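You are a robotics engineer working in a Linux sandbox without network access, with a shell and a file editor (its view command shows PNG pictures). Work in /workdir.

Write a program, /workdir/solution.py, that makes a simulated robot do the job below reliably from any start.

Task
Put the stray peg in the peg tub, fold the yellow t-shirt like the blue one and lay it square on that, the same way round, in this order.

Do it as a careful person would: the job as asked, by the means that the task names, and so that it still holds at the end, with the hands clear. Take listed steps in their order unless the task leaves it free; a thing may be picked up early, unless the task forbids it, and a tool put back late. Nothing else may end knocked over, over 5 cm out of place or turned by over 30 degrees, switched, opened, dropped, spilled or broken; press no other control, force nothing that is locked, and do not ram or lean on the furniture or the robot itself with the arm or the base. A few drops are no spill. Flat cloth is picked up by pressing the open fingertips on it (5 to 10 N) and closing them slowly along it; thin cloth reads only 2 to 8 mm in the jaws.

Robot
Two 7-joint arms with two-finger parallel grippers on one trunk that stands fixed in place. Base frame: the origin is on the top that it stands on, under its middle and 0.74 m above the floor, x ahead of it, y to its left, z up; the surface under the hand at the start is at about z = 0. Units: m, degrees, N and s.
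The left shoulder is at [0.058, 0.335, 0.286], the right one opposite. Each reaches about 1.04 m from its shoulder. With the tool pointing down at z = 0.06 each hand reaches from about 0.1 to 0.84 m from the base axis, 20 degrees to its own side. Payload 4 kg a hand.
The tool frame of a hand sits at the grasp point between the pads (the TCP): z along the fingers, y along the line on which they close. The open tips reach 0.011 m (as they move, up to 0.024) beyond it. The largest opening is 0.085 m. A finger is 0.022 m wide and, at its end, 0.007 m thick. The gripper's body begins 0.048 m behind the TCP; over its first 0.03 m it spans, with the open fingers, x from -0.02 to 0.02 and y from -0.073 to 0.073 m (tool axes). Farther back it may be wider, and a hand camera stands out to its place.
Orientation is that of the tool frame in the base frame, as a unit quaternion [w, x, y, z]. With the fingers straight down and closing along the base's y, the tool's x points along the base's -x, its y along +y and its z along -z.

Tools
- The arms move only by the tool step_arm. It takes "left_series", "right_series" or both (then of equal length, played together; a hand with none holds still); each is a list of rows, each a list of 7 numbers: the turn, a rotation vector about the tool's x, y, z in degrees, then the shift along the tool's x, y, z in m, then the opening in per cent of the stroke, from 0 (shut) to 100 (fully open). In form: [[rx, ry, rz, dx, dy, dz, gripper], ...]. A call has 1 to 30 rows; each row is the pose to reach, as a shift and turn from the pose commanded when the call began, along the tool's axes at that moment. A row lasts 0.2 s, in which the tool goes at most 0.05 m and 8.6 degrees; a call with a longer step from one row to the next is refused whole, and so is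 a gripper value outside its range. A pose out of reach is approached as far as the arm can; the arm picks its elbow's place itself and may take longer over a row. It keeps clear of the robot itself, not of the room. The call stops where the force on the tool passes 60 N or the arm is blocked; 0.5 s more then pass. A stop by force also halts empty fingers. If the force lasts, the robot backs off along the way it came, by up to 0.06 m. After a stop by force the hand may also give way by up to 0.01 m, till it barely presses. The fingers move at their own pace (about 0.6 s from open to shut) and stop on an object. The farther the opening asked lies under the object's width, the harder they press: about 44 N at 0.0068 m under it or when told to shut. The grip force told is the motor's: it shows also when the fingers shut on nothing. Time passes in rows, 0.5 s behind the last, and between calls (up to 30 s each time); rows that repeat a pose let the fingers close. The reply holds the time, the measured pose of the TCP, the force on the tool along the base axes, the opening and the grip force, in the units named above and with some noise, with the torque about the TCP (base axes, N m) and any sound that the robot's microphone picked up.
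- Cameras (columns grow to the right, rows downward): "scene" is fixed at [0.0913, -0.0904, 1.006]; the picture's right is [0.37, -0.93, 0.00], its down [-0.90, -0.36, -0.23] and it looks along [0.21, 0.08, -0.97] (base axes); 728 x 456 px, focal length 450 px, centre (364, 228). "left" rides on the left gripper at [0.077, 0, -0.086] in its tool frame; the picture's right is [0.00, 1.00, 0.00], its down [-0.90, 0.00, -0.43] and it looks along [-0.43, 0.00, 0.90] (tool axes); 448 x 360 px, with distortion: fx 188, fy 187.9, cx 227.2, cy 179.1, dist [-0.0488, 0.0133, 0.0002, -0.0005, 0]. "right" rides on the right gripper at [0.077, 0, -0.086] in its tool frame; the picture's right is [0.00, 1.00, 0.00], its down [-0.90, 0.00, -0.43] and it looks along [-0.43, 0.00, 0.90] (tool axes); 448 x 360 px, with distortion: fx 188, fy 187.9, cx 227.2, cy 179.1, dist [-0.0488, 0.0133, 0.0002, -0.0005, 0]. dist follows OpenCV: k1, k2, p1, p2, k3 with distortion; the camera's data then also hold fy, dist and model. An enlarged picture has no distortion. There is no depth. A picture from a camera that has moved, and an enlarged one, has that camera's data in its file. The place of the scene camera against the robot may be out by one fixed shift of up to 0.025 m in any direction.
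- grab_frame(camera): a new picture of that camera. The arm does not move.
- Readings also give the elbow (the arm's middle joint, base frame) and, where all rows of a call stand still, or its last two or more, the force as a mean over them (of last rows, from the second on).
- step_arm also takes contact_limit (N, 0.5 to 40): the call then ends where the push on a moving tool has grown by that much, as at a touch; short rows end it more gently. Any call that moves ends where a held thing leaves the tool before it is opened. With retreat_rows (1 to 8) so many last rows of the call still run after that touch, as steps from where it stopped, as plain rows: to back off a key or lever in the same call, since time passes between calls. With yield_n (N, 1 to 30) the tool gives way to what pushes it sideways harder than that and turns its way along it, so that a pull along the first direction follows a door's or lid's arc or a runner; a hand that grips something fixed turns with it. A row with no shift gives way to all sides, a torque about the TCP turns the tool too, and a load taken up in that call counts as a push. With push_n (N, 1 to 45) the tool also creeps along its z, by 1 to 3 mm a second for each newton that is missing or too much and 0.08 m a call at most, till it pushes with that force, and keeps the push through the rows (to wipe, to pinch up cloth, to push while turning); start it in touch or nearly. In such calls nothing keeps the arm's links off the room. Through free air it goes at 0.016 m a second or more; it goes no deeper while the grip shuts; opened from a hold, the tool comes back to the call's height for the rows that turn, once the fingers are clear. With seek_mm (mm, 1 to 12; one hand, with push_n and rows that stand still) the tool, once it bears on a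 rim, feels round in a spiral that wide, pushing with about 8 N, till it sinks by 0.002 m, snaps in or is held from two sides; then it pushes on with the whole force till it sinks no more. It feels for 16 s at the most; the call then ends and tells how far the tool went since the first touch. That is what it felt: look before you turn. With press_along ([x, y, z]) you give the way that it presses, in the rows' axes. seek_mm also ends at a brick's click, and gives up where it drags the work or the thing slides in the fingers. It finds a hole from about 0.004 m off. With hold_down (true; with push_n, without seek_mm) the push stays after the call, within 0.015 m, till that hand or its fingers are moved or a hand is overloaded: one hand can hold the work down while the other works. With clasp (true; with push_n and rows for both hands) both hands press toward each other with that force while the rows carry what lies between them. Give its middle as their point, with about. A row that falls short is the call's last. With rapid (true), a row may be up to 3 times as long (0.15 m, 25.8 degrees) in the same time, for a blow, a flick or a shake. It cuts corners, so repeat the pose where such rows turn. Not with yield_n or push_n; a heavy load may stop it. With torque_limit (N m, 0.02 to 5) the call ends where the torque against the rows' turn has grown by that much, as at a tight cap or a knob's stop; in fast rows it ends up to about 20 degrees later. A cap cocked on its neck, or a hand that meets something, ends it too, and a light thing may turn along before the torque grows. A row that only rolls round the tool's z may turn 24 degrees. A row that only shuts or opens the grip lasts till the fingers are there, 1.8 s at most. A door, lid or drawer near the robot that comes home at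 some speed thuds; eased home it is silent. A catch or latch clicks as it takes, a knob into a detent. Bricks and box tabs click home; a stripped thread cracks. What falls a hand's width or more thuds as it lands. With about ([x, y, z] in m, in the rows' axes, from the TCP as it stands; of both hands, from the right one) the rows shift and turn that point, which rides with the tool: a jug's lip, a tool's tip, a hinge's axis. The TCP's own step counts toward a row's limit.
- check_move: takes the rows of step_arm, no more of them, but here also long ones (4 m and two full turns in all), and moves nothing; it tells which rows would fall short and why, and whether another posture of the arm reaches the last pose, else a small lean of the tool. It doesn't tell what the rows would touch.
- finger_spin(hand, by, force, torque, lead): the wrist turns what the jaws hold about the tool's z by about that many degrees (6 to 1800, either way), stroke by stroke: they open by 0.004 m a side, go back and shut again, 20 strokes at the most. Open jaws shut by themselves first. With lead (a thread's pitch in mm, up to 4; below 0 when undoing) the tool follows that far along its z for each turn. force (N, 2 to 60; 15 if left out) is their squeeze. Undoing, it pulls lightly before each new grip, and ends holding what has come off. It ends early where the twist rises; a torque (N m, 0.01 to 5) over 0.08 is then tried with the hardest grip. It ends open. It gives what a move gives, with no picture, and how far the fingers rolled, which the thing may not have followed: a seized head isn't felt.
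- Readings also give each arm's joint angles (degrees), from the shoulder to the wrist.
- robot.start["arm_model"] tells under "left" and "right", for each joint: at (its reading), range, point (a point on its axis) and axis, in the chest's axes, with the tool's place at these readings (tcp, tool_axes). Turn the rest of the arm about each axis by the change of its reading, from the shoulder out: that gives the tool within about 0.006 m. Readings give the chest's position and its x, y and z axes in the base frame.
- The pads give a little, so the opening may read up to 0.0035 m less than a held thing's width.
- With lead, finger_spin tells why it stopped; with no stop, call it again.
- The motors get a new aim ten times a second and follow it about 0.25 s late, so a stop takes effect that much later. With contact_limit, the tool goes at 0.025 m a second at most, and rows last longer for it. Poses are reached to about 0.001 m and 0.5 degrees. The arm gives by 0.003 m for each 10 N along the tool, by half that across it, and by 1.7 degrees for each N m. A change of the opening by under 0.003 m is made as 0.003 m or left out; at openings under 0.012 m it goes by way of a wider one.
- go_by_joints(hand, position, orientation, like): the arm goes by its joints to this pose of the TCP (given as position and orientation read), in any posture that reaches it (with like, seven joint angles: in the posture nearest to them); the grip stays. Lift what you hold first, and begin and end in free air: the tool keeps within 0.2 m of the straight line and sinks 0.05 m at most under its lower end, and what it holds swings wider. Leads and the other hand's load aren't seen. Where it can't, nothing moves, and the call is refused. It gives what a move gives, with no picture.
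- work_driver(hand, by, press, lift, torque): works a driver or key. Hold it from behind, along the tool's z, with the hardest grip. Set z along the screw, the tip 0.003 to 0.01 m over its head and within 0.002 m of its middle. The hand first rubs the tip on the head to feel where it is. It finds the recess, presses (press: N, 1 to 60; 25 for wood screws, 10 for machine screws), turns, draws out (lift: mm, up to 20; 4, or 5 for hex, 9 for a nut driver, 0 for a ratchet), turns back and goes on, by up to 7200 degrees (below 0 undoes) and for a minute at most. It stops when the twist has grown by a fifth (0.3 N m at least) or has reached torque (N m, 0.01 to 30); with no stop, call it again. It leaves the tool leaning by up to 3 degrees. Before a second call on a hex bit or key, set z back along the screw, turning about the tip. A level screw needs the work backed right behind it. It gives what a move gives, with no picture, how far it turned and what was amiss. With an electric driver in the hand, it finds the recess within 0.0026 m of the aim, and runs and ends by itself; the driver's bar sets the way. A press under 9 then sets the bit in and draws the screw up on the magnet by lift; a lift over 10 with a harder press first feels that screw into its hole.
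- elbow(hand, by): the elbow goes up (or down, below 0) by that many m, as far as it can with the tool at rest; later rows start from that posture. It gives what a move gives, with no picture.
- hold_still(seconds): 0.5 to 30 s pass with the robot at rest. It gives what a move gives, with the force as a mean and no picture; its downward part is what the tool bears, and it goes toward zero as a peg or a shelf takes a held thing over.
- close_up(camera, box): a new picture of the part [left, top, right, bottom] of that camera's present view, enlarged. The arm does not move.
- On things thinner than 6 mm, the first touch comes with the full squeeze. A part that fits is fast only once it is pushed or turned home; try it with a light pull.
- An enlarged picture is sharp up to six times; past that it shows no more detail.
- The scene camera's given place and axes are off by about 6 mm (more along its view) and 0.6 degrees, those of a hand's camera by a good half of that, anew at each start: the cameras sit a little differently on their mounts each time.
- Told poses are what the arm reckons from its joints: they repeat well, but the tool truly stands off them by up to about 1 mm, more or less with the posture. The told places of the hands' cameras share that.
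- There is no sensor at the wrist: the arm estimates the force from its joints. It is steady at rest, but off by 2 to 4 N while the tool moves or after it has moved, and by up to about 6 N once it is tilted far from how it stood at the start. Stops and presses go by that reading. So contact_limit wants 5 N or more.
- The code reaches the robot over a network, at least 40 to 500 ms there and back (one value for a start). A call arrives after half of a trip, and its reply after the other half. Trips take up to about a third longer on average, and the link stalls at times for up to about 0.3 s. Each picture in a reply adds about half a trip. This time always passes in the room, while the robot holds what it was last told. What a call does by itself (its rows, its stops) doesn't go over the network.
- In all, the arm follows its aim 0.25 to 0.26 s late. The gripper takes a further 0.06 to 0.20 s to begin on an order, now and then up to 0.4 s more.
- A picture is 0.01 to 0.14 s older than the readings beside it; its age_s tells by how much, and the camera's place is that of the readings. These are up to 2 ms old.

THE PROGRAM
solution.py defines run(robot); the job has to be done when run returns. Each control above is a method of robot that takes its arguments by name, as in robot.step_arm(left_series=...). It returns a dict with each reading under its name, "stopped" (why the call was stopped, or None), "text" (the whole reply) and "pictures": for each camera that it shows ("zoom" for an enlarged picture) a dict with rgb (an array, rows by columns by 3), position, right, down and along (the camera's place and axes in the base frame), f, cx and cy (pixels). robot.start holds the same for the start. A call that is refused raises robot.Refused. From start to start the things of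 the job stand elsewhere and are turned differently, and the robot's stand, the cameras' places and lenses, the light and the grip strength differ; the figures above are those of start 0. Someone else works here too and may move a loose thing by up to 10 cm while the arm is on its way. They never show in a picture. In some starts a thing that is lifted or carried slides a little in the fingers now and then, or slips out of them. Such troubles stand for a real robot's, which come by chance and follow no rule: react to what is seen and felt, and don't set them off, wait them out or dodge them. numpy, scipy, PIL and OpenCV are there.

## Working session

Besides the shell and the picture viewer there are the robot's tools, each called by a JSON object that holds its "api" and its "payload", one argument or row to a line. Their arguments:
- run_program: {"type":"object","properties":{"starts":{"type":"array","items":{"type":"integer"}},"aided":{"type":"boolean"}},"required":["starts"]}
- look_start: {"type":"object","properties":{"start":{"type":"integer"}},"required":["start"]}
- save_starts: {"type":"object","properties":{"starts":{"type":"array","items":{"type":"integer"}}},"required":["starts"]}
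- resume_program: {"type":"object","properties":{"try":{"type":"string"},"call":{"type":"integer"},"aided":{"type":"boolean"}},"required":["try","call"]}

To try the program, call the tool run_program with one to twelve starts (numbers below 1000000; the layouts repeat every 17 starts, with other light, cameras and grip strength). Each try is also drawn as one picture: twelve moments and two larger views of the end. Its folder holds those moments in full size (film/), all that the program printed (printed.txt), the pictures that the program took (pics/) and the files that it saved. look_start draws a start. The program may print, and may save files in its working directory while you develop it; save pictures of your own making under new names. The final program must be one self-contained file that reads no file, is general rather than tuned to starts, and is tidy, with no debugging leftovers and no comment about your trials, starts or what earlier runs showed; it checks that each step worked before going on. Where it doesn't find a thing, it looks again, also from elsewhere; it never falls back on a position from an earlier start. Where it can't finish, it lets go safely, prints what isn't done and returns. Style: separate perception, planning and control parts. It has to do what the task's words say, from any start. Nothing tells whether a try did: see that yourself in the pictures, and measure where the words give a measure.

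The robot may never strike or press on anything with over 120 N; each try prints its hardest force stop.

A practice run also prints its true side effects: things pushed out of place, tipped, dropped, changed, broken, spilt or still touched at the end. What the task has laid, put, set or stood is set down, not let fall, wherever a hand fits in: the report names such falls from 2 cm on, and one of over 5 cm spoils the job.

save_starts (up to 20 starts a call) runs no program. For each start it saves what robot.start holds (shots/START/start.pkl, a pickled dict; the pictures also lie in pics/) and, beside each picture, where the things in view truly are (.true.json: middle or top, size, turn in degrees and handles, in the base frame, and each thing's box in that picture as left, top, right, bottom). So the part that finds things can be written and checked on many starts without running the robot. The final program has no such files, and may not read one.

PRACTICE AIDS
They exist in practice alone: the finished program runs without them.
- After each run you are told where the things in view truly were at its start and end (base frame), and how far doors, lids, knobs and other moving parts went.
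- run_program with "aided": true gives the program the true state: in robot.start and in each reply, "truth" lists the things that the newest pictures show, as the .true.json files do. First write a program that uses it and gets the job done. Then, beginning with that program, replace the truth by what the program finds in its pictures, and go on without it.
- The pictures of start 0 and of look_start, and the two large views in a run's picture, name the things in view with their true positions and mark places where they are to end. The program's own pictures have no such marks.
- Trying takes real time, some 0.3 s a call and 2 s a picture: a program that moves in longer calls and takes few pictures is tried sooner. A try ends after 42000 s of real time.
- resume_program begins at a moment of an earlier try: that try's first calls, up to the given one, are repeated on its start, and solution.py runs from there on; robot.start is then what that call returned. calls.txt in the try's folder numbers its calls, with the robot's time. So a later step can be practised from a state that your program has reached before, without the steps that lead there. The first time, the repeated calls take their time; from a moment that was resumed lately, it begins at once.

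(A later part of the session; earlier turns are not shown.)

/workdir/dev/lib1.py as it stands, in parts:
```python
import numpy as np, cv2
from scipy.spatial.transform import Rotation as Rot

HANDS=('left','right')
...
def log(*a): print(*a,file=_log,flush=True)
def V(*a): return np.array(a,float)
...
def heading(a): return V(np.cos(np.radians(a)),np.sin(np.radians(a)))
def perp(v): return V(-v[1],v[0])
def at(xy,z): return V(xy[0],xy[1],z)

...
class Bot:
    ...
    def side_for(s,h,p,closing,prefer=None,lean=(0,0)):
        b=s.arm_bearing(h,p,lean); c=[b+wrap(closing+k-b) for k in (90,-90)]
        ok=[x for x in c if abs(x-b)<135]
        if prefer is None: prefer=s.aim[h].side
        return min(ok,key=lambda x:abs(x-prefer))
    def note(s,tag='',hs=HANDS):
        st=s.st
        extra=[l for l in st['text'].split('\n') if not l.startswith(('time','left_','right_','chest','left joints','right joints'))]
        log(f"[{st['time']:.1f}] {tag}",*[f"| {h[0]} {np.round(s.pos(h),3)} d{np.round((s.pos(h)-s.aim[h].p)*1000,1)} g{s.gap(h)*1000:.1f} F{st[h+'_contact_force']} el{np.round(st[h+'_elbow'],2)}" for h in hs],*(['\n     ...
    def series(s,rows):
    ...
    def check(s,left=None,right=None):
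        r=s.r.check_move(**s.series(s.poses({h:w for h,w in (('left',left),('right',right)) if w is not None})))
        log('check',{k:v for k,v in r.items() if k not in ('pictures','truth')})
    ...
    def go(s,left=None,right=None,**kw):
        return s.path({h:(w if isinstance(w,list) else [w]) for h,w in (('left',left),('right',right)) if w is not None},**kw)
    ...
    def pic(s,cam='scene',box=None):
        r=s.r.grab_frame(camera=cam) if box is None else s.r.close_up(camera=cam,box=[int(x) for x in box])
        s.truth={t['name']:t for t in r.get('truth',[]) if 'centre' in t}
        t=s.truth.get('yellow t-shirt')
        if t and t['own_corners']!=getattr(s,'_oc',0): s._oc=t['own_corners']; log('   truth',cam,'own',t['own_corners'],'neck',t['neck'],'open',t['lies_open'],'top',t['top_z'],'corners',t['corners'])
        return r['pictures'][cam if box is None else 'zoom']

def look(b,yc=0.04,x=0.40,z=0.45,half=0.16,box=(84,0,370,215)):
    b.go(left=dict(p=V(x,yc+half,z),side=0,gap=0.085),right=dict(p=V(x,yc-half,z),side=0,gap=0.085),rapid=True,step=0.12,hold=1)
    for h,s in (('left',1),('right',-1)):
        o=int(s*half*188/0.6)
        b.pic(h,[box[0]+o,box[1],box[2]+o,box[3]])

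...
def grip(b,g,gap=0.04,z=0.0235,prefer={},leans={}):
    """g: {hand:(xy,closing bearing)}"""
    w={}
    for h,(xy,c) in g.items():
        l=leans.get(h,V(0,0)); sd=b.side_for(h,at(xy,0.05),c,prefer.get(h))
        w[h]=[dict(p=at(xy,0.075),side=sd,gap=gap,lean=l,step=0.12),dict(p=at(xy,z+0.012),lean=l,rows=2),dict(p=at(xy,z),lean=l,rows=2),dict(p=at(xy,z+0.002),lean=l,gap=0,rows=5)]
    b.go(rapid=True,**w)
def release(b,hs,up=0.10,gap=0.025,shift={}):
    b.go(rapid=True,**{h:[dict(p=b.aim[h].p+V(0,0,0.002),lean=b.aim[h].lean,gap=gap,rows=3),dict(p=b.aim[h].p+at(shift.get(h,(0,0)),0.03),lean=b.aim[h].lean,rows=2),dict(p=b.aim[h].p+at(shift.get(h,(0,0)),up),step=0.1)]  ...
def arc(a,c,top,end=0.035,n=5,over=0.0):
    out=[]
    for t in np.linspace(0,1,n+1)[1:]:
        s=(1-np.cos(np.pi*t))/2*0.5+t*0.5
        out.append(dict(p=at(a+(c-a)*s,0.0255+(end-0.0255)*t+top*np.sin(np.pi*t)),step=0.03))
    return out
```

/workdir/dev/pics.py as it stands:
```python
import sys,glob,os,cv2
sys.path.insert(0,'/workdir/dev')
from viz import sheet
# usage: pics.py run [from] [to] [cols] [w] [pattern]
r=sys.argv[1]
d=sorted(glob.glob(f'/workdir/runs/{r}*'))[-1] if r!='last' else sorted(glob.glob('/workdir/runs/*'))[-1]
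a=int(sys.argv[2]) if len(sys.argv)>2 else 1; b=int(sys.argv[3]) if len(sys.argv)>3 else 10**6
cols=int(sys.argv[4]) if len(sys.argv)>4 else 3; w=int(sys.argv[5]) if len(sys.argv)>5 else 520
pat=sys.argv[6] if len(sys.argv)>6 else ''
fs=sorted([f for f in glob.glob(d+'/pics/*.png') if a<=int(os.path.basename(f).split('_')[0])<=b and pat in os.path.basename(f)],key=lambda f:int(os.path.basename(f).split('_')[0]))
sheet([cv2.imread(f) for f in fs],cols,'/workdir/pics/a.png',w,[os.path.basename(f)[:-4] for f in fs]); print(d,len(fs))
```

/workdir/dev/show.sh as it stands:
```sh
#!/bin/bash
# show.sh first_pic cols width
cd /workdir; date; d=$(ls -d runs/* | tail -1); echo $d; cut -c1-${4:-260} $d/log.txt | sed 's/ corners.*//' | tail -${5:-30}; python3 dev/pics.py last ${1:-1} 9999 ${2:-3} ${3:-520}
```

View /workdir/pics/a.png

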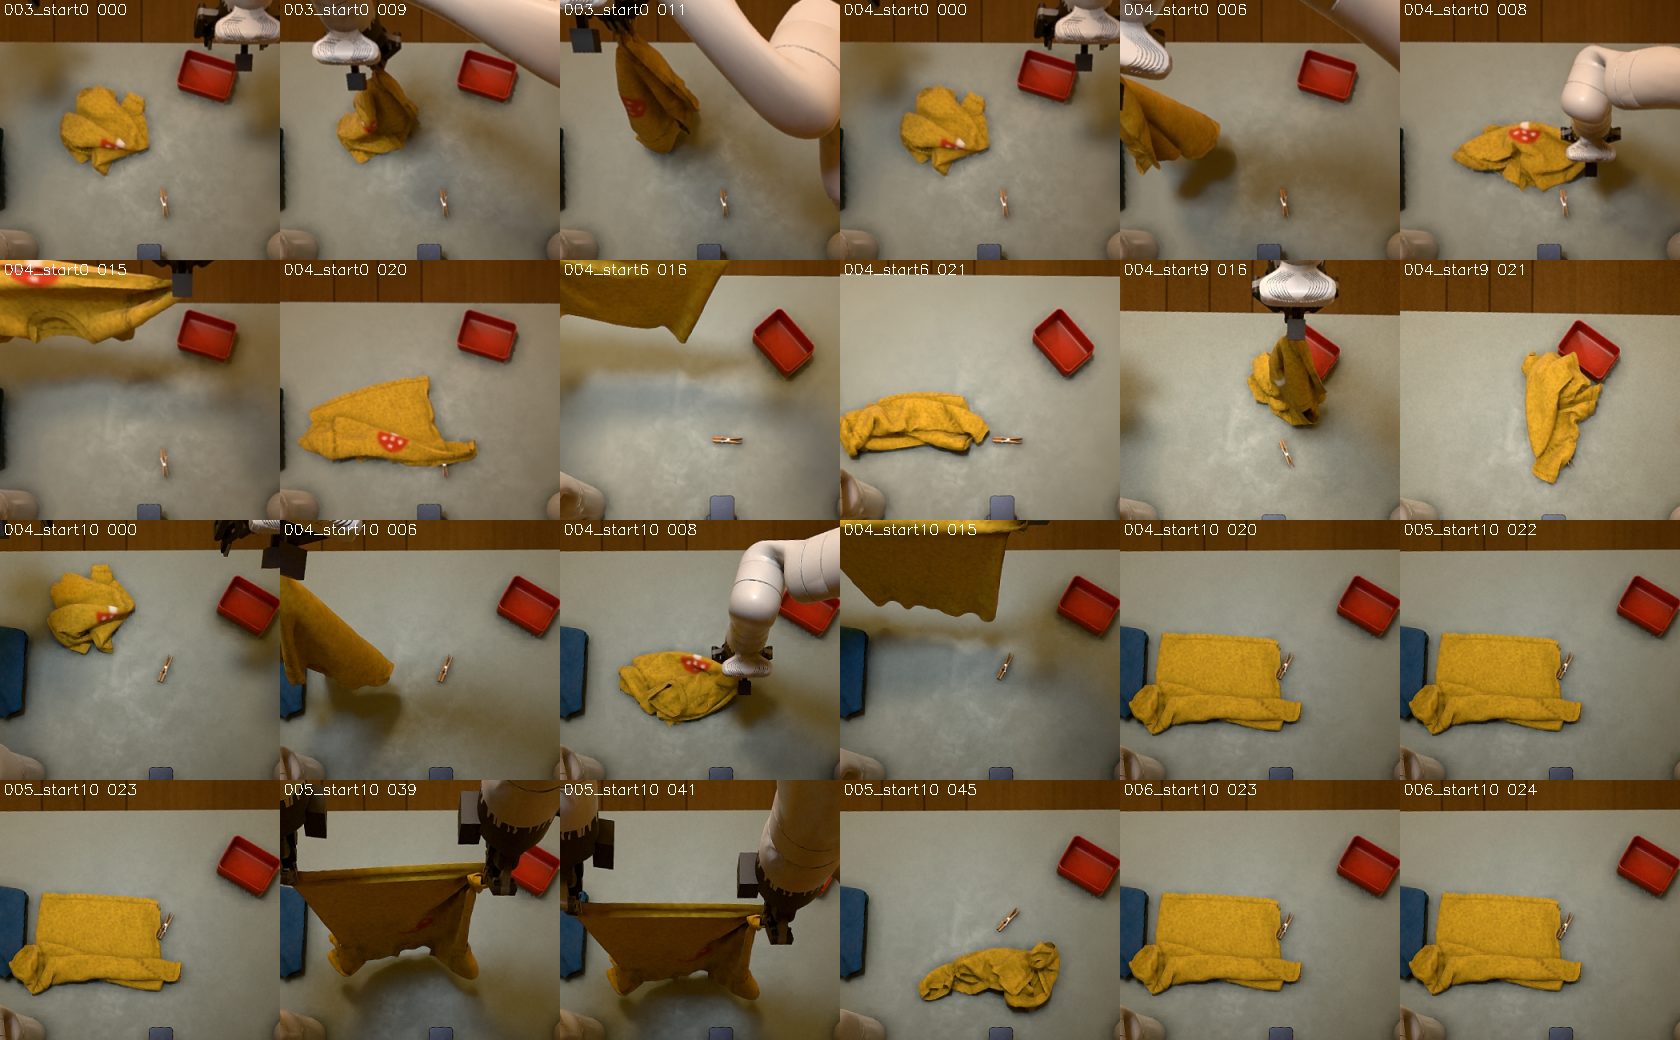

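```bash
cd /workdir; python3 - <<'EOF'
import pickle
s=pickle.load(open('shots/0/start.pkl','rb'))
print(s.keys())
for h in ('left','right'):
    m=s['arm_model'][h]
    print({k:v for k,v in m.items() if k!='joints'} if isinstance(m,dict) else m)
    for j in m.get('joints',[]): print(j)
for i in range(17):
    s=pickle.load(open(f'shots/{i}/start.pkl','rb'))
    print(i,s['left_position'],s['left_joint angles'][6],s['right_position'],s['right_joint angles'][6],s['left_orientation'])
EOF
cat dev/kin.py
```

```text
dict_keys(['stopped', 'text', 'time', 'left_position', 'left_orientation', 'left_contact_force', 'left_wrist_torque', 'left_finger_gap', 'left_grip_force', 'left_joint angles', 'left_elbow', 'right_position', 'right_orientation', 'right_contact_force', 'right_wrist_torque', 'right_finger_gap', 'right_grip_force', 'right_joint angles', 'right_elbow', 'chest position', 'chest axes', 'pictures', 'arm_model'])
{'at': [-25.56, 34.42, -69.13, 80.96, 31.99, 86.02, 137.84], 'range': [[-175.0, 175.0], [-126.0, 126.0], [-175.0, 175.0], [2.0, 145.0], [-175.0, 175.0], [-117.0, 117.0], [-175.0, 175.0]], 'point': [[0.06, 0.33, -0.1283], [0.0577, 0.3348, 0.0], [0.1622, 0.3919, 0.1736], [0.266, 0.439, 0.3505], [0.4168, 0.2954, 0.3394], [0.4951, 0.2245, 0.3321], [0.495, 0.2244, 0.1646]], 'axis': [[0.0, 0.0, -1.0], [-0.4315, 0.9021, 0.0], [0.5099, 0.2439, 0.8249], [0.5417, 0.654, -0.5281], [0.7401, -0.669, -0.0693], [0.6706, 0.7418, 0.0004], [0.0003, 0.0002, -1.0]], 'slides': [False, False, False, False, False, False, False], 'tcp': [0.4951, 0.2244, 0.0226], 'tool_axes': [[-1.0, -0.0009, -0.0003], [-0.0009, 1.0, 0.0002], [0.0003, 0.0002, -1.0]]}
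{'at': [-10.71, 18.23, -45.69, 90.45, 13.28, 76.93, 143.45], 'range': [[-175.0, 175.0], [-126.0, 126.0], [-175.0, 175.0], [2.0, 145.0], [-175.0, 175.0], [-117.0, 117.0], [-175.0, 175.0]], 'point': [[0.06, -0.33, -0.1283], [0.059, -0.3353, 0.0], [0.1225, -0.3538, 0.1999], [0.1837, -0.3608, 0.4011], [0.3434, -0.2347, 0.3554], [0.4261, -0.1731, 0.3315], [0.426, -0.1729, 0.164]], 'axis': [[0.0, 0.0, 1.0], [0.1858, 0.9826, 0.0], [-0.3074, 0.0581, -0.9498], [-0.5381, 0.8126, 0.2239], [-0.7824, -0.5803, 0.226], [-0.5957, 0.8032, 0.0002], [0.0, -0.0002, 1.0]], 'slides': [False, False, False, False, False, False, False], 'tcp': [0.426, -0.1729, 0.022], 'tool_axes': [[-1.0, -0.0003, 0.0], [-0.0003, 1.0, 0.0002], [0.0, 0.0002, -1.0]]}
0 [0.4949, 0.2247, 0.3084] 137.8 [0.4262, -0.1727, 0.3078] 143.5 [0.0, -0.001, 1.0, 0.0]
1 [0.5166, 0.3555, 0.2866] -150.2 [0.3624, -0.1002, 0.3609] 139.3 [0.001, 0.0, 1.0, 0.0]
2 [0.435, 0.1485, 0.347] 146.3 [0.4806, -0.2533, 0.2855] 147.9 [0.0, 0.0, 1.0, -0.001]
3 [0.4164, 0.1956, 0.2974] 153.2 [0.4353, -0.1498, 0.2608] 141.4 [0.001, 0.0, 1.0, 0.0]
4 [0.4127, 0.2016, 0.3455] 154.7 [0.4349, -0.1507, 0.2894] 142.6 [0.001, 0.0, 1.0, -0.001]
5 [0.4216, 0.184, 0.269] 145.5 [0.4219, -0.1823, 0.3257] 145.3 [0.0, 0.0, 1.0, 0.0]
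6 [0.4065, 0.2161, 0.2808] 135.3 [0.4222, -0.1838, 0.33] 141.1 [0.001, 0.0, 1.0, 0.001]
7 [0.4424, 0.316, 0.3258] 145.0 [0.4544, -0.0666, 0.2776] 138.0 [0.001, -0.001, 1.0, 0.0]
8 [0.4182, 0.1918, 0.305] 152.9 [0.429, -0.1636, 0.2861] 142.1 [0.001, 0.0, 1.0, -0.001]
9 [0.4173, 0.1922, 0.2975] 148.3 [0.4428, -0.1247, 0.2574] 137.6 [-0.001, -0.001, 1.0, 0.001]
10 [0.4829, 0.2475, 0.3022] 152.6 [0.4335, -0.1538, 0.3075] 141.7 [-0.001, 0.0, 1.0, -0.001]
11 [0.4833, 0.2484, 0.2703] 134.3 [0.4474, -0.1064, 0.3254] 143.5 [0.0, 0.0, 1.0, 0.0]
12 [0.4408, 0.1316, 0.3238] 143.6 [0.5138, -0.2922, 0.2547] 149.5 [0.0, 0.0, 1.0, 0.0]
13 [0.5376, 0.0813, 0.3168] 141.4 [0.4021, -0.2242, 0.3618] 143.8 [0.001, -0.001, 1.0, 0.0]
14 [0.4632, 0.2833, 0.3538] 150.1 [0.4454, -0.1103, 0.309] 140.1 [0.0, 0.0, 1.0, 0.001]
15 [0.4568, -0.0519, 0.3631] 142.7 [0.4302, -0.4562, 0.284] -142.1 [0.001, -0.001, 1.0, 0.0]
16 [0.468, 0.2767, 0.273] 142.8 [0.4466, -0.1109, 0.3211] 140.3 [0.001, -0.001, 1.0, 0.0]
import numpy as np, pickle
from scipy.spatial.transform import Rotation as Rot
st=pickle.load(open('/workdir/shots/0/start.pkl','rb'))
def rod(a,t):
    K=np.array([[0,-a[2],a[1]],[a[2],0,-a[0]],[-a[1],a[0],0]]); return np.eye(3)+np.sin(t)*K+(1-np.cos(t))*K@K
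class Chain:
    def __init__(s,start,h):
        m=start['arm_model'][h]; s.at=np.array(m['at']); s.rng=np.array(m['range'])
        s.pt=np.array(m['point'])+start['chest position']; s.ax=np.array(m['axis']); s.ax/=np.linalg.norm(s.ax,axis=1)[:,None]
        s.tcp=np.array(m['tcp'])+start['chest position']; s.R=np.array(m['tool_axes']).T
    def fk(s,q):
        R=np.eye(3); t=np.zeros(3); P=[];A=[]
        for i in range(7):
            P.append(R@s.pt[i]+t); A.append(R@s.ax[i])
            r=rod(s.ax[i],np.radians(q[i]-s.at[i])); t=t+R@(s.pt[i]-r@s.pt[i]); R=R@r
        return R@s.tcp+t,R@s.R,np.array(P),np.array(A)
if __name__=='__main__':
    np.set_printoptions(precision=3,suppress=True)
    for h in ('left','right'):
        c=Chain(st,h)
        p,R,P,A=c.fk(np.zeros(7)); print(h,p,R,P,A,sep='\n')
    c=Chain(st,'right'); print(c.fk([24.5, 53.6, -42.2, 58.2, 12.0, 91.6, 121.6])[0])
```

```bash
cd /workdir; python3 - <<'EOF'
s=open('dev/lib1.py').read()
s=s.replace("import numpy as np, cv2\n","import numpy as np, cv2, time\n_T0=time.time()\n")
s=s.replace("""log(f"[{st['time']:.1f}] {tag}",""","""log(f"[{st['time']:.1f} {time.time()-_T0:.0f}s] {tag}",""")
s=s.replace("abs(x-b)<135","abs(x-b)<150").replace("'right joints')","'right joints','stops so')")
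open('dev/lib1.py','w').write(s)
EOF
cat > dev/e7.py <<'EOF'
def run(robot):
    b=Bot(robot)
    b.st=robot.hold_still(seconds=8); b.note('held')
    a,c=V(0.205,0.152),V(0.20,0.055)
    grip(b,{'left':(a,90)},prefer={'left':0},leans={'left':V(-5,0)},z=0.024)
    b.go(left=arc(a,c,0.04)); release(b,['left'])
    a,c=V(0.40,-0.148),V(0.41,0.0)
    b.go(left=dict(p=V(0.4,0.25,0.3),side=0),rapid=True,step=0.12)
    grip(b,{'right':(a,90)},prefer={'right':0})
    b.go(right=arc(a,c,0.06)); release(b,['right'])
    a,c=V(0.212,-0.130),V(0.20,-0.03)
    grip(b,{'right':(a,85)},prefer={'right':0})
    b.go(right=arc(a,c,0.04)); release(b,['right']); look(b,x=0.36)
    b.st=robot.hold_still(seconds=8); b.note('held')
EOF
cat dev/lib1.py dev/e7.py > solution.py; (sleep 40; top -b -n 2 -d 3 | tail -15 > /tmp/top.txt) > /dev/null 2>&1 &
```

```text
(no output)
```

{"api": "resume_program", "payload": {
  "try": "011_start10",
  "call": 74,
  "aided": true
}}

```text
start 10: the program ran to its end; ended at 192 s after 16 calls; force stops 0; side effects: none; picture: runs/014_start10/film.png
truly, at the start (base frame, m): stray peg middle [0.327, -0.015, 0.005], turned 157.0 degrees; peg tub top [0.473, -0.218, 0.004], turned 59.0 degrees; yellow t-shirt middle [0.465, 0.177, 0.022], its own corners (two of the hem, then the upper outer ends) [[0.515, 0.192, 0.005], [0.498, 0.18, 0.002], [0.419, 0.227, 0.001], [0.562, 0.114, 0.001]], the middle of its top edge [0.425, 0.125, 0.002], 23% lying open; peg tub middle [0.473, -0.218, 0.02], turned 59.0 degrees; folded blue t-shirt middle [0.316, 0.416, 0.031], turned 84.0 degrees; folded green t-shirt middle [0.318, 0.43, 0.01], turned 81.0 degrees
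truly, at the end (base frame, m): stray peg middle [0.299, -0.217, 0.005], turned 157.0 degrees; peg tub top [0.473, -0.218, 0.004], turned 59.0 degrees; yellow t-shirt middle [0.372, 0.014, 0.009], its own corners (two of the hem, then the upper outer ends) [[0.195, -0.042, 0.008], [0.174, 0.04, 0.027], [0.422, 0.058, 0.005], [0.429, -0.063, 0.006]], the middle of its top edge [0.557, 0.015, 0.002], 49% lying open
```

```bash
cd /workdir; bash dev/show.sh 1 4 400; python3 dev/tv.py last 1; tail -1 $(ls -d runs/* | tail -1)/calls.txt; cat /tmp/top.txt | cut -c1-120
```

```text
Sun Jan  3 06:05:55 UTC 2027
runs/014_start10
[153.6 7s] held | l [0.4  0.2  0.45] d[0.  0.  0.1] g85.3 F[1.8, 0.0, -1.2] el[0.11 0.31 0.7 ] | r [ 0.4  -0.12  0.45] d[0. 0. 0.] g85.3 F[0.9, -0.7, -0.2] el[ 0.14 -0.28  0.7 ]
[158.0 27s]  | l [0.205 0.151 0.028] d[-0.4 -1.1  1.5] g2.5 F[-0.6, -0.2, 3.2] el[0.22 0.19 0.65]
[159.7 43s]  | l [0.199 0.053 0.037] d[-0.8 -1.9  1.6] g2.5 F[0.8, 1.3, -0.3] el[0.16 0.13 0.64]
[161.9 54s]  | l [0.2   0.053 0.136] d[-0.4 -1.7  1.5] g24.5 F[2.0, -1.2, -1.3] el[0.1  0.23 0.69]
[163.5 58s]  | l [0.4  0.25 0.3 ] d[-0.5 -0.3  0.1] g24.5 F[0.2, 0.1, 0.4] el[0.11 0.3  0.7 ]
[167.6 80s]  | r [ 0.402 -0.146  0.028] d[1.6 2.1 2.6] g3.5 F[-0.6, 1.1, 7.2] el[ 0.28 -0.2   0.62]
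[170.4 110s]  | r [0.41  0.    0.034] d[-0.5  0.2 -1. ] g3.5 F[0.7, -0.5, 0.7] el[ 0.26 -0.12  0.59]
[173.1 127s]  | r [0.409 0.    0.133] d[-0.6  0.3 -1.8] g25.5 F[0.3, 0.4, 1.0] el[ 0.22 -0.16  0.64]
[176.7 148s]  | r [ 0.212 -0.13   0.026] d[0.  0.2 0.8] g2.0 F[-0.4, 1.3, 8.0] el[ 0.19 -0.16  0.65]
[179.2 172s]  | r [ 0.2   -0.031  0.035] d[-0.4 -0.8  0.2] g2.0 F[0.7, -0.1, 0.3] el[ 0.13 -0.11  0.64]
[181.5 186s]  | r [ 0.199 -0.031  0.135] d[-0.6 -1.   0. ] g24.8 F[-0.2, 1.3, 0.3] el[ 0.1  -0.2   0.69]
[183.4 187s]  | l [0.36 0.2  0.45] d[-0.1 -0.1 -0.1] g85.3 F[0.3, 2.2, 0.6] el[0.08 0.32 0.71] | r [ 0.36 -0.12  0.45] d[ 0.3 -0.4  0.2] g85.3 F[-0.4, -1.2, -0.2] el[ 0.1  -0.28  0.7 ]
   truth left own [[0.195, -0.042, 0.008], [0.174, 0.04, 0.027], [0.422, 0.058, 0.005], [0.429, -0.063, 0.006]] neck [0.557, 0.015, 0.002] open 0.49 top 0.039
[192.2 194s] held | l [0.36 0.2  0.45] d[-0.3 -0.1 -0.1] g85.3 F[0.5, 2.3, 0.7] el[0.08 0.32 0.71] | r [ 0.36 -0.12  0.45] d[ 0.2 -0.2 -0.1] g85.3 F[-0.3, -1.3, -0.2] el[ 0.1  -0.28  0.7 ]
/workdir/runs/014_start10 3
area 0.0685 (0.566,0.059) (0.546,0.107) (0.360,0.107) (0.200,0.086) (0.162,0.062) (0.176,0.028) (0.159,0.022) (0.168,-0.050) (0.189,-0.076) (0.255,-0.052) (0.248,-0.070) (0.306,-0.077) (0.540,-0.076) (0.566,-0.040) (0.552,0.004)
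90 192.2 s hold_still
  451 agent     20   0    5844   4808   3744 S   0.0   0.1   0:00.17 bash
 1823 root      20   0       0      0      0 I   0.0   0.0   0:00.06 kworker/u+
 2065 root      20   0       0      0      0 I   0.0   0.0   0:00.25 kworker/0+
 2429 root      20   0       0      0      0 I   0.0   0.0   0:00.01 kworker/u+
 2445 root      20   0       0      0      0 I   0.0   0.0   0:00.17 kworker/1+
 2601 root      20   0       0      0      0 I   0.0   0.0   0:00.00 kworker/1+
 2615 root      20   0       0      0      0 I   0.0   0.0   0:00.06 kworker/0+
 2822 agent     20   0    5584   2360   1556 S   0.0   0.1   0:00.00 bash
 2835 root      20   0       0      0      0 I   0.0   0.0   0:00.00 kworker/1+
 2836 root      20   0       0      0      0 I   0.0   0.0   0:00.00 kworker/0+
 2837 agent     20   0   18552  14684   8752 S   0.0   0.4   0:00.07 python3.13
 2838 agent     20   0    5260   4212   3704 S   0.0   0.1   0:00.00 sh
 2839 agent     20   0    7696   3236   2856 S   0.0   0.1   0:00.00 timeout
 2842 agent     20   0    7696   3244   2852 S   0.0   0.1   0:00.00 tail
```

View /workdir/pics/b.png

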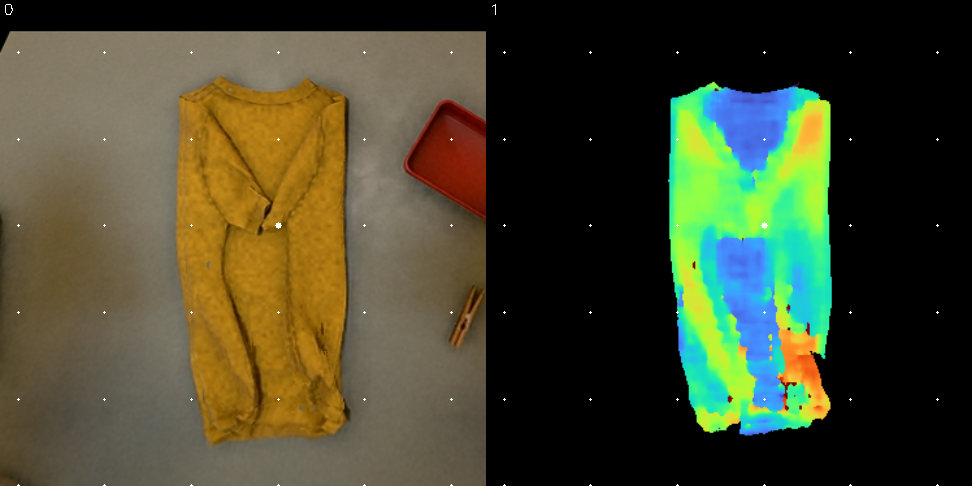

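```bash
cd /workdir; cat > dev/e7.py <<'EOF'
def run(robot):
    b=Bot(robot)
    A={'left':V(0.172,0.07),'right':V(0.178,-0.062)}
    C={'left':V(0.515,0.085),'right':V(0.515,-0.052)}
    grip(b,{'left':(A['left'],-15),'right':(A['right'],15)},prefer={'left':90,'right':-90},gap=0.05)
    if min(map(b.gap,HANDS))<0.001: return
    b.go(**{h:arc(A[h],C[h],0.125,end=0.055,n=8) for h in HANDS}); release(b,HANDS); look(b,x=0.36)
    # carry
    a=V(0.35,0.017)
    b.go(right=dict(p=V(0.4,-0.22,0.3)),rapid=True,step=0.12)
    grip(b,{'left':(a,0)},prefer={'left':-90},gap=0.07,z=0.021); b.pic('left')
    b.go(left=[dict(p=V(0.39,0.017,0.13)),dict(p=V(0.5,0.017,0.27)),dict(p=V(0.5,0.05,0.33))]); b.pic('scene',[130,20,560,420])
    ax=heading(-6); P=V(0.316,0.416)
    b.go(left=[dict(p=at(P-ax*0.02,0.33),side=-96),dict(p=at(P-ax*0.125,0.31))],hold=2)
    b.pic('scene',[30,20,460,420])
    b.go(left=[dict(p=at(P-ax*0.115,0.27)),dict(p=at(P-ax*0.01,0.18),step=0.03),dict(p=at(P+ax*0.085,0.095),step=0.03),dict(p=at(P+ax*0.105,0.07),step=0.03)])
    release(b,['left'],gap=0.05,shift={'left':ax*0.01}); b.go(left=dict(p=V(0.4,0.4,0.3),side=0),rapid=True,step=0.12)
    look(b,yc=0.27,x=0.38)
    b.pic('left',[150,40,300,160]); b.pic('right',[60,40,210,160])
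EOF
cat dev/lib1.py dev/e7.py > solution.py
```

```text
(no output)
```

{"api": "resume_program", "payload": {
  "try": "014_start10",
  "call": 89,
  "aided": true
}}

```text
start 10: the program ran to its end; ended at 221 s after 22 calls; force stops 0; side effects: none; picture: runs/015_start10/film.png
truly, at the start (base frame, m): stray peg middle [0.327, -0.015, 0.005], turned 157.0 degrees; peg tub top [0.473, -0.218, 0.004], turned 59.0 degrees; yellow t-shirt middle [0.465, 0.177, 0.022], its own corners (two of the hem, then the upper outer ends) [[0.515, 0.192, 0.005], [0.498, 0.18, 0.002], [0.419, 0.227, 0.001], [0.562, 0.114, 0.001]], the middle of its top edge [0.425, 0.125, 0.002], 23% lying open; peg tub middle [0.473, -0.218, 0.02], turned 59.0 degrees; folded blue t-shirt middle [0.316, 0.416, 0.031], turned 84.0 degrees; folded green t-shirt middle [0.318, 0.43, 0.01], turned 81.0 degrees
truly, at the end (base frame, m): stray peg middle [0.299, -0.217, 0.005], turned 157.0 degrees; peg tub top [0.473, -0.218, 0.004], turned 59.0 degrees; yellow t-shirt middle [0.31, 0.424, 0.062], its own corners (two of the hem, then the upper outer ends) [[0.292, 0.403, 0.044], [0.253, 0.507, 0.043], [0.307, 0.453, 0.061], [0.213, 0.328, 0.019]], the middle of its top edge [0.264, 0.431, 0.049], 26% lying open; folded blue t-shirt middle [0.316, 0.416, 0.031], turned 84.0 degrees; folded green t-shirt middle [0.318, 0.43, 0.01], turned 81.0 degrees
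```

```bash
cd /workdir; bash dev/show.sh 1 4 400; python3 dev/tv.py last 3 0.1; tail -1 $(ls -d runs/* | tail -1)/calls.txt
```

```text
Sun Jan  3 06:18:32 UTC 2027
runs/015_start10
[190.1 224s]  | l [0.174 0.068 0.028] d[ 1.6 -1.7  2.6] g3.5 F[1.2, -0.5, 9.1] el[0.12 0.12 0.65] | r [ 0.179 -0.06   0.029] d[1.  2.5 3.4] g4.7 F[2.3, 0.9, 10.5] el[ 0.11 -0.11  0.64]
[193.9 267s]  | l [0.516 0.085 0.055] d[ 0.6  0.1 -0. ] g3.5 F[0.2, -0.6, 1.9] el[0.29 0.14 0.58] | r [ 0.515 -0.051  0.054] d[-0.3  0.9 -1.3] g4.7 F[0.0, 0.4, 0.9] el[ 0.28 -0.1   0.56]
[196.1 288s]  | l [0.514 0.085 0.155] d[-0.6  0.   0.4] g24.8 F[0.3, 2.5, -0.8] el[0.25 0.16 0.62] | r [ 0.514 -0.051  0.154] d[-1.   1.  -0.7] g24.8 F[0.9, 0.7, 0.2] el[ 0.24 -0.12  0.6 ]
[198.2 293s]  | l [0.36 0.2  0.45] d[-0.2  0.5  0.1] g85.3 F[0.3, -0.9, 0.8] el[0.08 0.33 0.71] | r [ 0.36 -0.12  0.45] d[ 0.1  0.3 -0.1] g85.3 F[0.2, -0.3, 1.0] el[ 0.1  -0.29  0.7 ]
   truth left own [[0.552, -0.025, 0.016], [0.554, 0.056, 0.009], [0.418, 0.06, 0.005], [0.42, -0.061, 0.006]] neck [0.548, 0.017, 0.002] open 0.27 top 0.041
[199.5 295s]  | r [ 0.4   -0.22   0.299] d[ 0.1 -0.1 -0.6] g85.3 F[1.3, 0.8, 0.8] el[ 0.11 -0.3   0.7 ]
[203.7 323s]  | l [0.353 0.016 0.028] d[ 3.  -1.3  4.9] g4.7 F[3.0, -1.4, 9.9] el[0.27 0.16 0.61]
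   truth left own [[0.533, -0.027, 0.015], [0.533, 0.054, 0.009], [0.397, 0.057, 0.005], [0.399, -0.059, 0.006]] neck [0.53, 0.016, 0.002] open 0.26 top 0.045
[206.2 363s]  | l [0.501 0.05  0.331] d[0.6 0.5 0.7] g4.7 F[1.7, -0.5, -1.1] el[0.25 0.25 0.65]
   truth scene own [[0.555, 0.043, 0.091], [0.517, 0.118, 0.089], [0.483, 0.071, 0.202], [0.458, -0.016, 0.073]] neck [0.531, 0.049, 0.123] open 0.14 top 0.318
[209.9 389s]  | l [0.192 0.429 0.311] d[ 0.1 -0.5  0.7] g4.7 F[2.2, -1.4, -0.1] el[-0.09  0.3   0.68]
   truth scene own [[0.278, 0.419, 0.08], [0.243, 0.498, 0.074], [0.192, 0.451, 0.18], [0.189, 0.355, 0.05]] neck [0.252, 0.429, 0.111] open 0.13 top 0.298
[213.2 421s]  | l [0.42  0.405 0.072] d[-0.3  0.3  2.3] g5.3 F[-3.5, 2.4, 5.1] el[0.27 0.36 0.65]
[216.3 450s]  | l [0.43  0.404 0.172] d[-0.6  0.1  1.7] g49.5 F[1.5, -0.4, -1.8] el[0.2  0.35 0.68]
[218.3 451s]  | l [0.4   0.399 0.301] d[ 0.3 -0.8  0.8] g49.5 F[0.8, 1.3, -0.4] el[0.15 0.22 0.68]
[220.4 452s]  | l [0.38 0.43 0.45] d[0.1 0.1 0.2] g85.3 F[-0.1, 1.0, -0.1] el[0.12 0.26 0.7 ] | r [0.38 0.11 0.45] d[ 0.4  0.4 -0.5] g85.3 F[-1.1, 0.5, -0.2] el[ 0.17 -0.14  0.65]
   truth left own [[0.292, 0.403, 0.044], [0.253, 0.507, 0.043], [0.307, 0.453, 0.061], [0.213, 0.328, 0.019]] neck [0.264, 0.431, 0.049] open 0.26 top 0.104
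/workdir/runs/015_start10 10
area 0.0352 (0.561,-0.065) (0.569,-0.031) (0.555,0.091) (0.534,0.101) (0.422,0.103) (0.369,0.116) (0.365,-0.071) (0.480,-0.079)
area 0.0416 (0.425,0.378) (0.429,0.426) (0.411,0.501) (0.384,0.501) (0.306,0.537) (0.263,0.522) (0.264,0.542) (0.239,0.534) (0.231,0.548) (0.213,0.548) (0.215,0.539) (0.209,0.548) (0.149,0.548) (0.144,0.534) (0.167,0.530) (0.183,0.495) (0.192,0.503) (0.201,0.486) (0.215,0.498) (0.251,0.453) (0.225,0.438) (0.192,0.440) (0.198,0.428) (0.188,0.428) (0.195,0.416) (0.216,0.425) (0.227,0.414) (0.218,0.407) (0.218,0.350) (0.210,0.338) (0.195,0.341) (0.219,0.333) (0.216,0.320) (0.371,0.338)
area 0.0190 (0.372,0.338) (0.425,0.381) (0.411,0.497) (0.381,0.497) (0.390,0.512) (0.311,0.533) (0.321,0.522) (0.303,0.513) (0.324,0.500) (0.303,0.506) (0.303,0.492) (0.324,0.488) (0.303,0.488) (0.303,0.479) (0.318,0.483) (0.342,0.465) (0.314,0.474) (0.303,0.450) (0.342,0.440) (0.303,0.440) (0.305,0.392) (0.323,0.383) (0.305,0.368) (0.326,0.366) (0.312,0.357) (0.330,0.353) (0.323,0.335)
111 220.8 s close_up
```

View /workdir/pics/a.png

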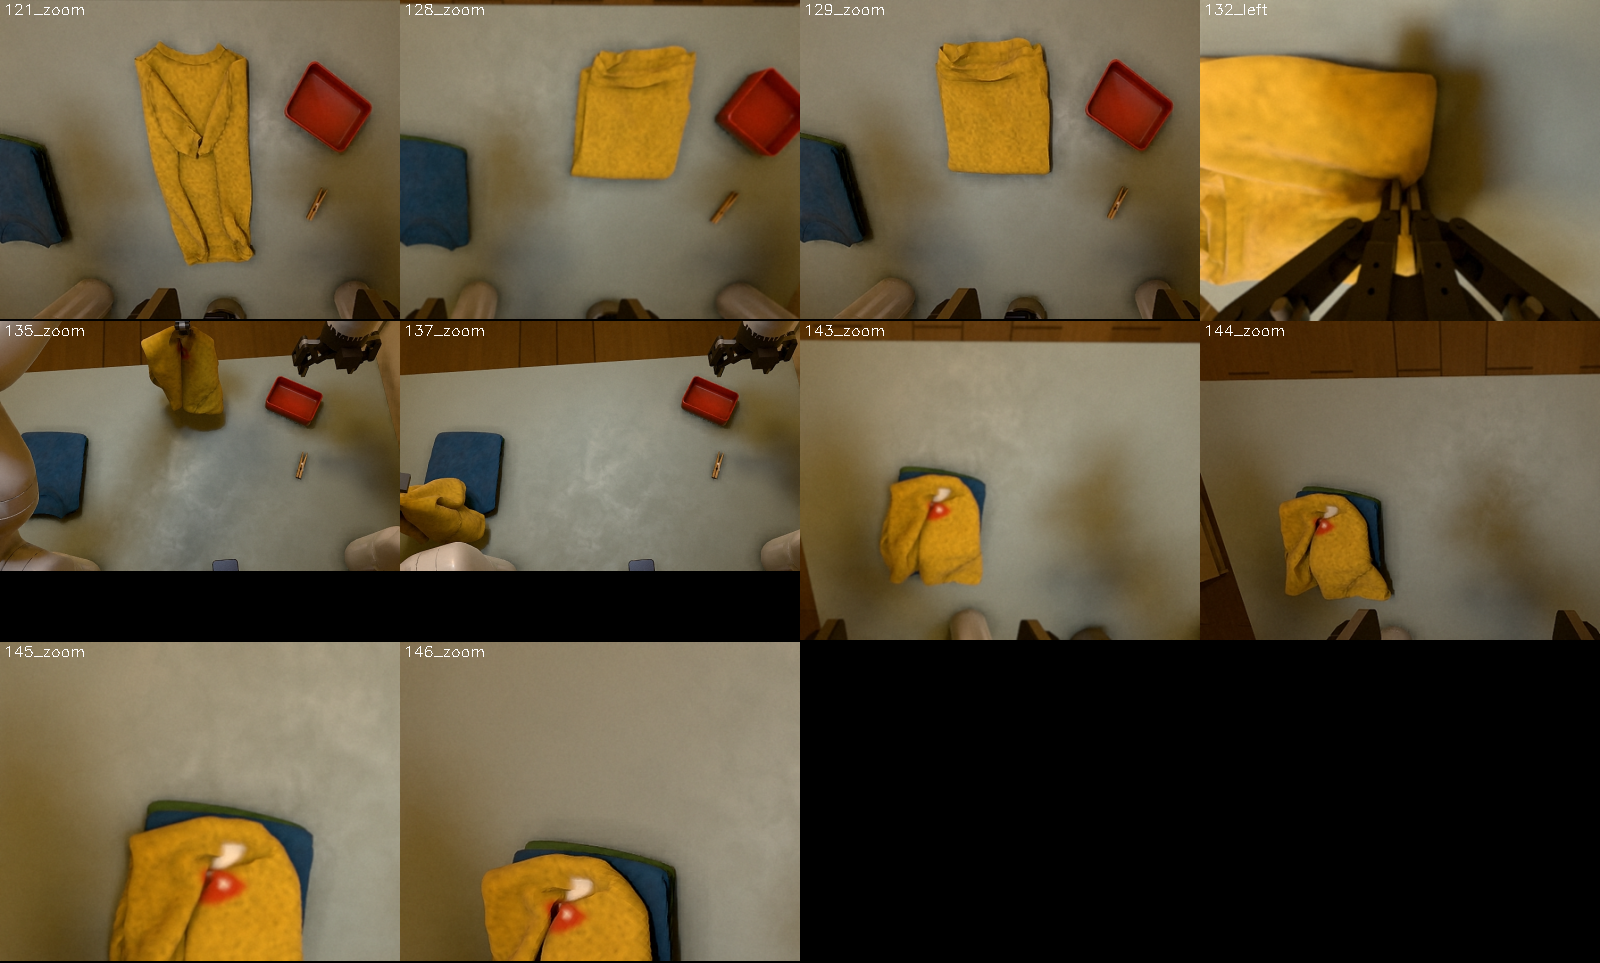

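```bash
cd /workdir; sed -n 88,98p runs/015_start10/calls.txt; cat > dev/e7.py <<'EOF'
def run(robot):
    b=Bot(robot)
    a=V(0.455,0.095)
    b.go(right=dict(p=V(0.4,-0.22,0.3)),rapid=True,step=0.12)
    b.go(left=dict(p=at(a,0.12),side=-180,gap=0.075),rapid=True,step=0.12)
    l=V(0,-4)
    b.go(left=[dict(p=at(a,0.045),lean=l),dict(p=at(a,0.02),lean=l,rows=3),dict(p=at(a,0.0245),lean=l,gap=0,rows=7)]); b.pic('left')
    b.go(left=[dict(p=V(0.455,0.06,0.12)),dict(p=V(0.455,-0.03,0.22)),dict(p=V(0.45,0.0,0.28))]); b.pic('scene',[180,20,500,300])
    ax=heading(-6); n=perp(ax); P=V(0.316,0.416)
    b.go(left=[dict(p=at(P-n*0.10+ax*0.02,0.29),side=-6)],hold=2)
    b.pic('scene',[80,60,400,340])
    P=P+ax*0.02
    b.go(left=[dict(p=at(P-n*0.095,0.235)),dict(p=at(P-n*0.0,0.16),step=0.03),dict(p=at(P+n*0.07,0.095),step=0.03),dict(p=at(P+n*0.085,0.075),step=0.03)])
    release(b,['left'],gap=0.04,shift={'left':n*0.01})
    look(b,yc=0.27,x=0.38)
    b.pic('left',[150,70,300,190]); b.pic('right',[60,70,210,190])
EOF
cat dev/lib1.py dev/e7.py > solution.py
```

```text
88 183.5 s close_up
89 183.6 s close_up
90 184.7 s hold_still
91 190.1 s step_arm
92 193.9 s step_arm
93 196.1 s step_arm
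94 198.2 s step_arm
95 198.2 s close_up
96 198.4 s close_up
97 199.5 s step_arm
98 203.7 s step_arm
```

{"api": "resume_program", "payload": {
  "try": "015_start10",
  "call": 96,
  "aided": true
}}

```text
start 10: the program ran to its end; ended at 227 s after 16 calls; force stops 0; side effects: none; picture: runs/016_start10/film.png
truly, at the start (base frame, m): stray peg middle [0.327, -0.015, 0.005], turned 157.0 degrees; peg tub top [0.473, -0.218, 0.004], turned 59.0 degrees; yellow t-shirt middle [0.465, 0.177, 0.022], its own corners (two of the hem, then the upper outer ends) [[0.515, 0.192, 0.005], [0.498, 0.18, 0.002], [0.419, 0.227, 0.001], [0.562, 0.114, 0.001]], the middle of its top edge [0.425, 0.125, 0.002], 23% lying open; peg tub middle [0.473, -0.218, 0.02], turned 59.0 degrees; folded blue t-shirt middle [0.316, 0.416, 0.031], turned 84.0 degrees; folded green t-shirt middle [0.318, 0.43, 0.01], turned 81.0 degrees
truly, at the end (base frame, m): stray peg middle [0.299, -0.217, 0.005], turned 157.0 degrees; peg tub top [0.473, -0.218, 0.004], turned 59.0 degrees; yellow t-shirt middle [0.349, 0.421, 0.054], its own corners (two of the hem, then the upper outer ends) [[0.269, 0.379, 0.043], [0.274, 0.448, 0.049], [0.385, 0.479, 0.053], [0.39, 0.304, 0.001]], the middle of its top edge [0.265, 0.42, 0.043], 28% lying open; folded blue t-shirt middle [0.316, 0.416, 0.031], turned 84.0 degrees; folded green t-shirt middle [0.318, 0.43, 0.01], turned 81.0 degrees
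```

```bash
cd /workdir; bash dev/show.sh 1 4 400
```

```text
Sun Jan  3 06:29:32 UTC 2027
runs/016_start10
[200.8 102s]  | r [ 0.4  -0.22  0.3 ] d[ 0.5 -0.5  0.2] g85.3 F[0.3, 0.7, 0.4] el[ 0.11 -0.3   0.7 ]
[204.6 105s]  | l [0.457 0.095 0.122] d[1.9 0.2 2.1] g75.2 F[1.3, 0.0, 0.2] el[0.36 0.36 0.58]
[209.5 161s]  | l [0.459 0.092 0.031] d[ 3.6 -3.   6.7] g9.2 F[0.2, -1.7, 9.7] el[0.4  0.36 0.53]
   truth left own [[0.553, -0.006, 0.015], [0.553, 0.077, 0.009], [0.419, 0.078, 0.004], [0.421, -0.038, 0.007]] neck [0.549, 0.037, 0.002] open 0.24 top 0.054
[212.6 204s]  | l [ 0.452 -0.001  0.281] d[ 1.7 -1.1  1. ] g8.8 F[-1.7, 0.5, 2.2] el[0.33 0.29 0.6 ]
   truth scene own [[0.531, -0.034, 0.058], [0.525, 0.002, 0.21], [0.412, -0.005, 0.244], [0.414, -0.045, 0.001]] neck [0.531, -0.006, 0.175] open 0.11 top 0.304
[218.3 306s]  | l [0.326 0.313 0.29 ] d[ 0.4 -1.6  0.2] g8.5 F[3.0, 1.2, -0.8] el[0.03 0.32 0.71]
   truth scene own [[0.264, 0.353, 0.062], [0.257, 0.316, 0.214], [0.366, 0.311, 0.248], [0.39, 0.303, 0.001]] neck [0.25, 0.319, 0.182] open 0.11 top 0.312
[221.6 353s]  | l [0.345 0.496 0.077] d[ 0.1 -2.2  1.7] g8.8 F[0.4, -5.0, 7.9] el[0.19 0.47 0.66]
[224.6 386s]  | l [0.346 0.507 0.175] d[ 0.4 -1.3  0.3] g40.8 F[0.3, 0.1, 0.1] el[0.13 0.41 0.69]
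[226.8 392s]  | l [0.379 0.429 0.45 ] d[-1.  -0.8  0.2] g84.8 F[0.3, 0.7, 0.6] el[0.08 0.35 0.71] | r [0.38 0.11 0.45] d[ 0.2 -0.  -0.5] g85.3 F[0.2, 0.5, 0.3] el[ 0.17 -0.14  0.64]
   truth left own [[0.269, 0.379, 0.043], [0.274, 0.448, 0.049], [0.385, 0.479, 0.053], [0.39, 0.304, 0.001]] neck [0.265, 0.42, 0.043] open 0.28 top 0.117
/workdir/runs/016_start10 8
```

View /workdir/pics/a.png

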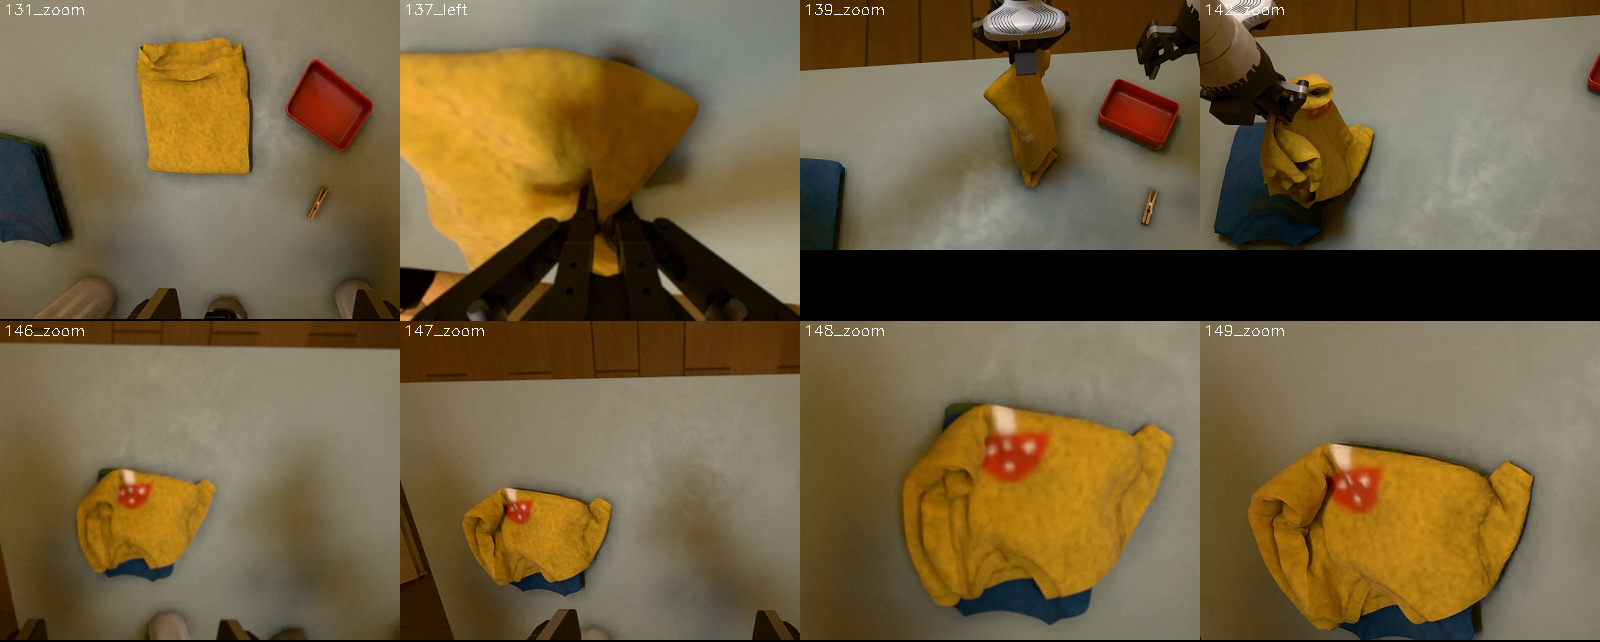

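```bash
cd /workdir; cat > dev/e7.py <<'EOF'
def run(robot):
    b=Bot(robot)
    A={'left':V(0.541,0.097),'right':V(0.539,-0.065)}
    grip(b,{'left':(A['left'],0),'right':(A['right'],0)},prefer={'left':90,'right':90},gap=0.045)
    b.pic('left'); b.pic('right')
    if min(map(b.gap,HANDS))<0.001: return
    ax=heading(-6); n=perp(ax); P=V(0.316,0.416); w=0.081
    b.go(**{h:[dict(p=at(A[h]-V(0.05,0),0.15)),dict(p=at(A[h]-V(0.22,0),0.40)),dict(p=at(A[h]-V(0.24,0),0.47),want=(0,0) if h=='left' else (0,20))] for h in HANDS}); b.pic('scene',[130,20,560,420])
    def ways(pts,**k):
        return {h:[dict(p=at(P+ax*s+n*w*sg,z),side=84,want=(0,0) if h=='left' else heading(100)*l,**k) for s,z,l in pts] for h,sg in (('left',1),('right',-1))}
    W=ways([(-0.085,0.47,40)]); b.check(**W); b.go(**W,hold=2); b.pic('scene',[0,20,430,420])
    b.go(**ways([(-0.075,0.43,40),(0.0,0.385,40),(0.15,0.255,35)],step=0.03)); b.pic('scene',[0,20,430,420])
    b.go(**ways([(0.12,0.22,35),(0.0,0.16,30),(-0.07,0.11,30),(-0.095,0.085,30)],step=0.03))
    release(b,HANDS,gap=0.025,shift={'left':-ax*0.01,'right':-n*0.03})
    b.go(left=dict(p=V(0.38,0.5,0.3)),right=dict(p=V(0.38,0.15,0.3)),rapid=True,step=0.12)
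    look(b,yc=0.27,x=0.38)
    b.pic('left',[150,70,300,190]); b.pic('right',[60,70,210,190])
EOF
cat dev/lib1.py dev/e7.py > solution.py
```

```text
(no output)
```

{"api": "resume_program", "payload": {
  "try": "014_start10",
  "call": 89,
  "aided": true
}}

```text
start 10: the program ran to its end; ended at 213 s after 19 calls; force stops 0; side effects: none; picture: runs/017_start10/film.png
truly, at the start (base frame, m): stray peg middle [0.327, -0.015, 0.005], turned 157.0 degrees; peg tub top [0.473, -0.218, 0.004], turned 59.0 degrees; yellow t-shirt middle [0.465, 0.177, 0.022], its own corners (two of the hem, then the upper outer ends) [[0.515, 0.192, 0.005], [0.498, 0.18, 0.002], [0.419, 0.227, 0.001], [0.562, 0.114, 0.001]], the middle of its top edge [0.425, 0.125, 0.002], 23% lying open; peg tub middle [0.473, -0.218, 0.02], turned 59.0 degrees; folded blue t-shirt middle [0.316, 0.416, 0.031], turned 84.0 degrees; folded green t-shirt middle [0.318, 0.43, 0.01], turned 81.0 degrees
truly, at the end (base frame, m): stray peg middle [0.299, -0.217, 0.005], turned 157.0 degrees; peg tub top [0.473, -0.218, 0.004], turned 59.0 degrees; yellow t-shirt middle [0.277, 0.43, 0.057], its own corners (two of the hem, then the upper outer ends) [[0.184, 0.408, 0.044], [0.212, 0.506, 0.014], [0.318, 0.468, 0.067], [0.27, 0.395, 0.088]], the middle of its top edge [0.196, 0.437, 0.058], 26% lying open; folded blue t-shirt middle [0.316, 0.416, 0.031], turned 84.0 degrees; folded green t-shirt middle [0.318, 0.43, 0.01], turned 81.0 degrees
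```

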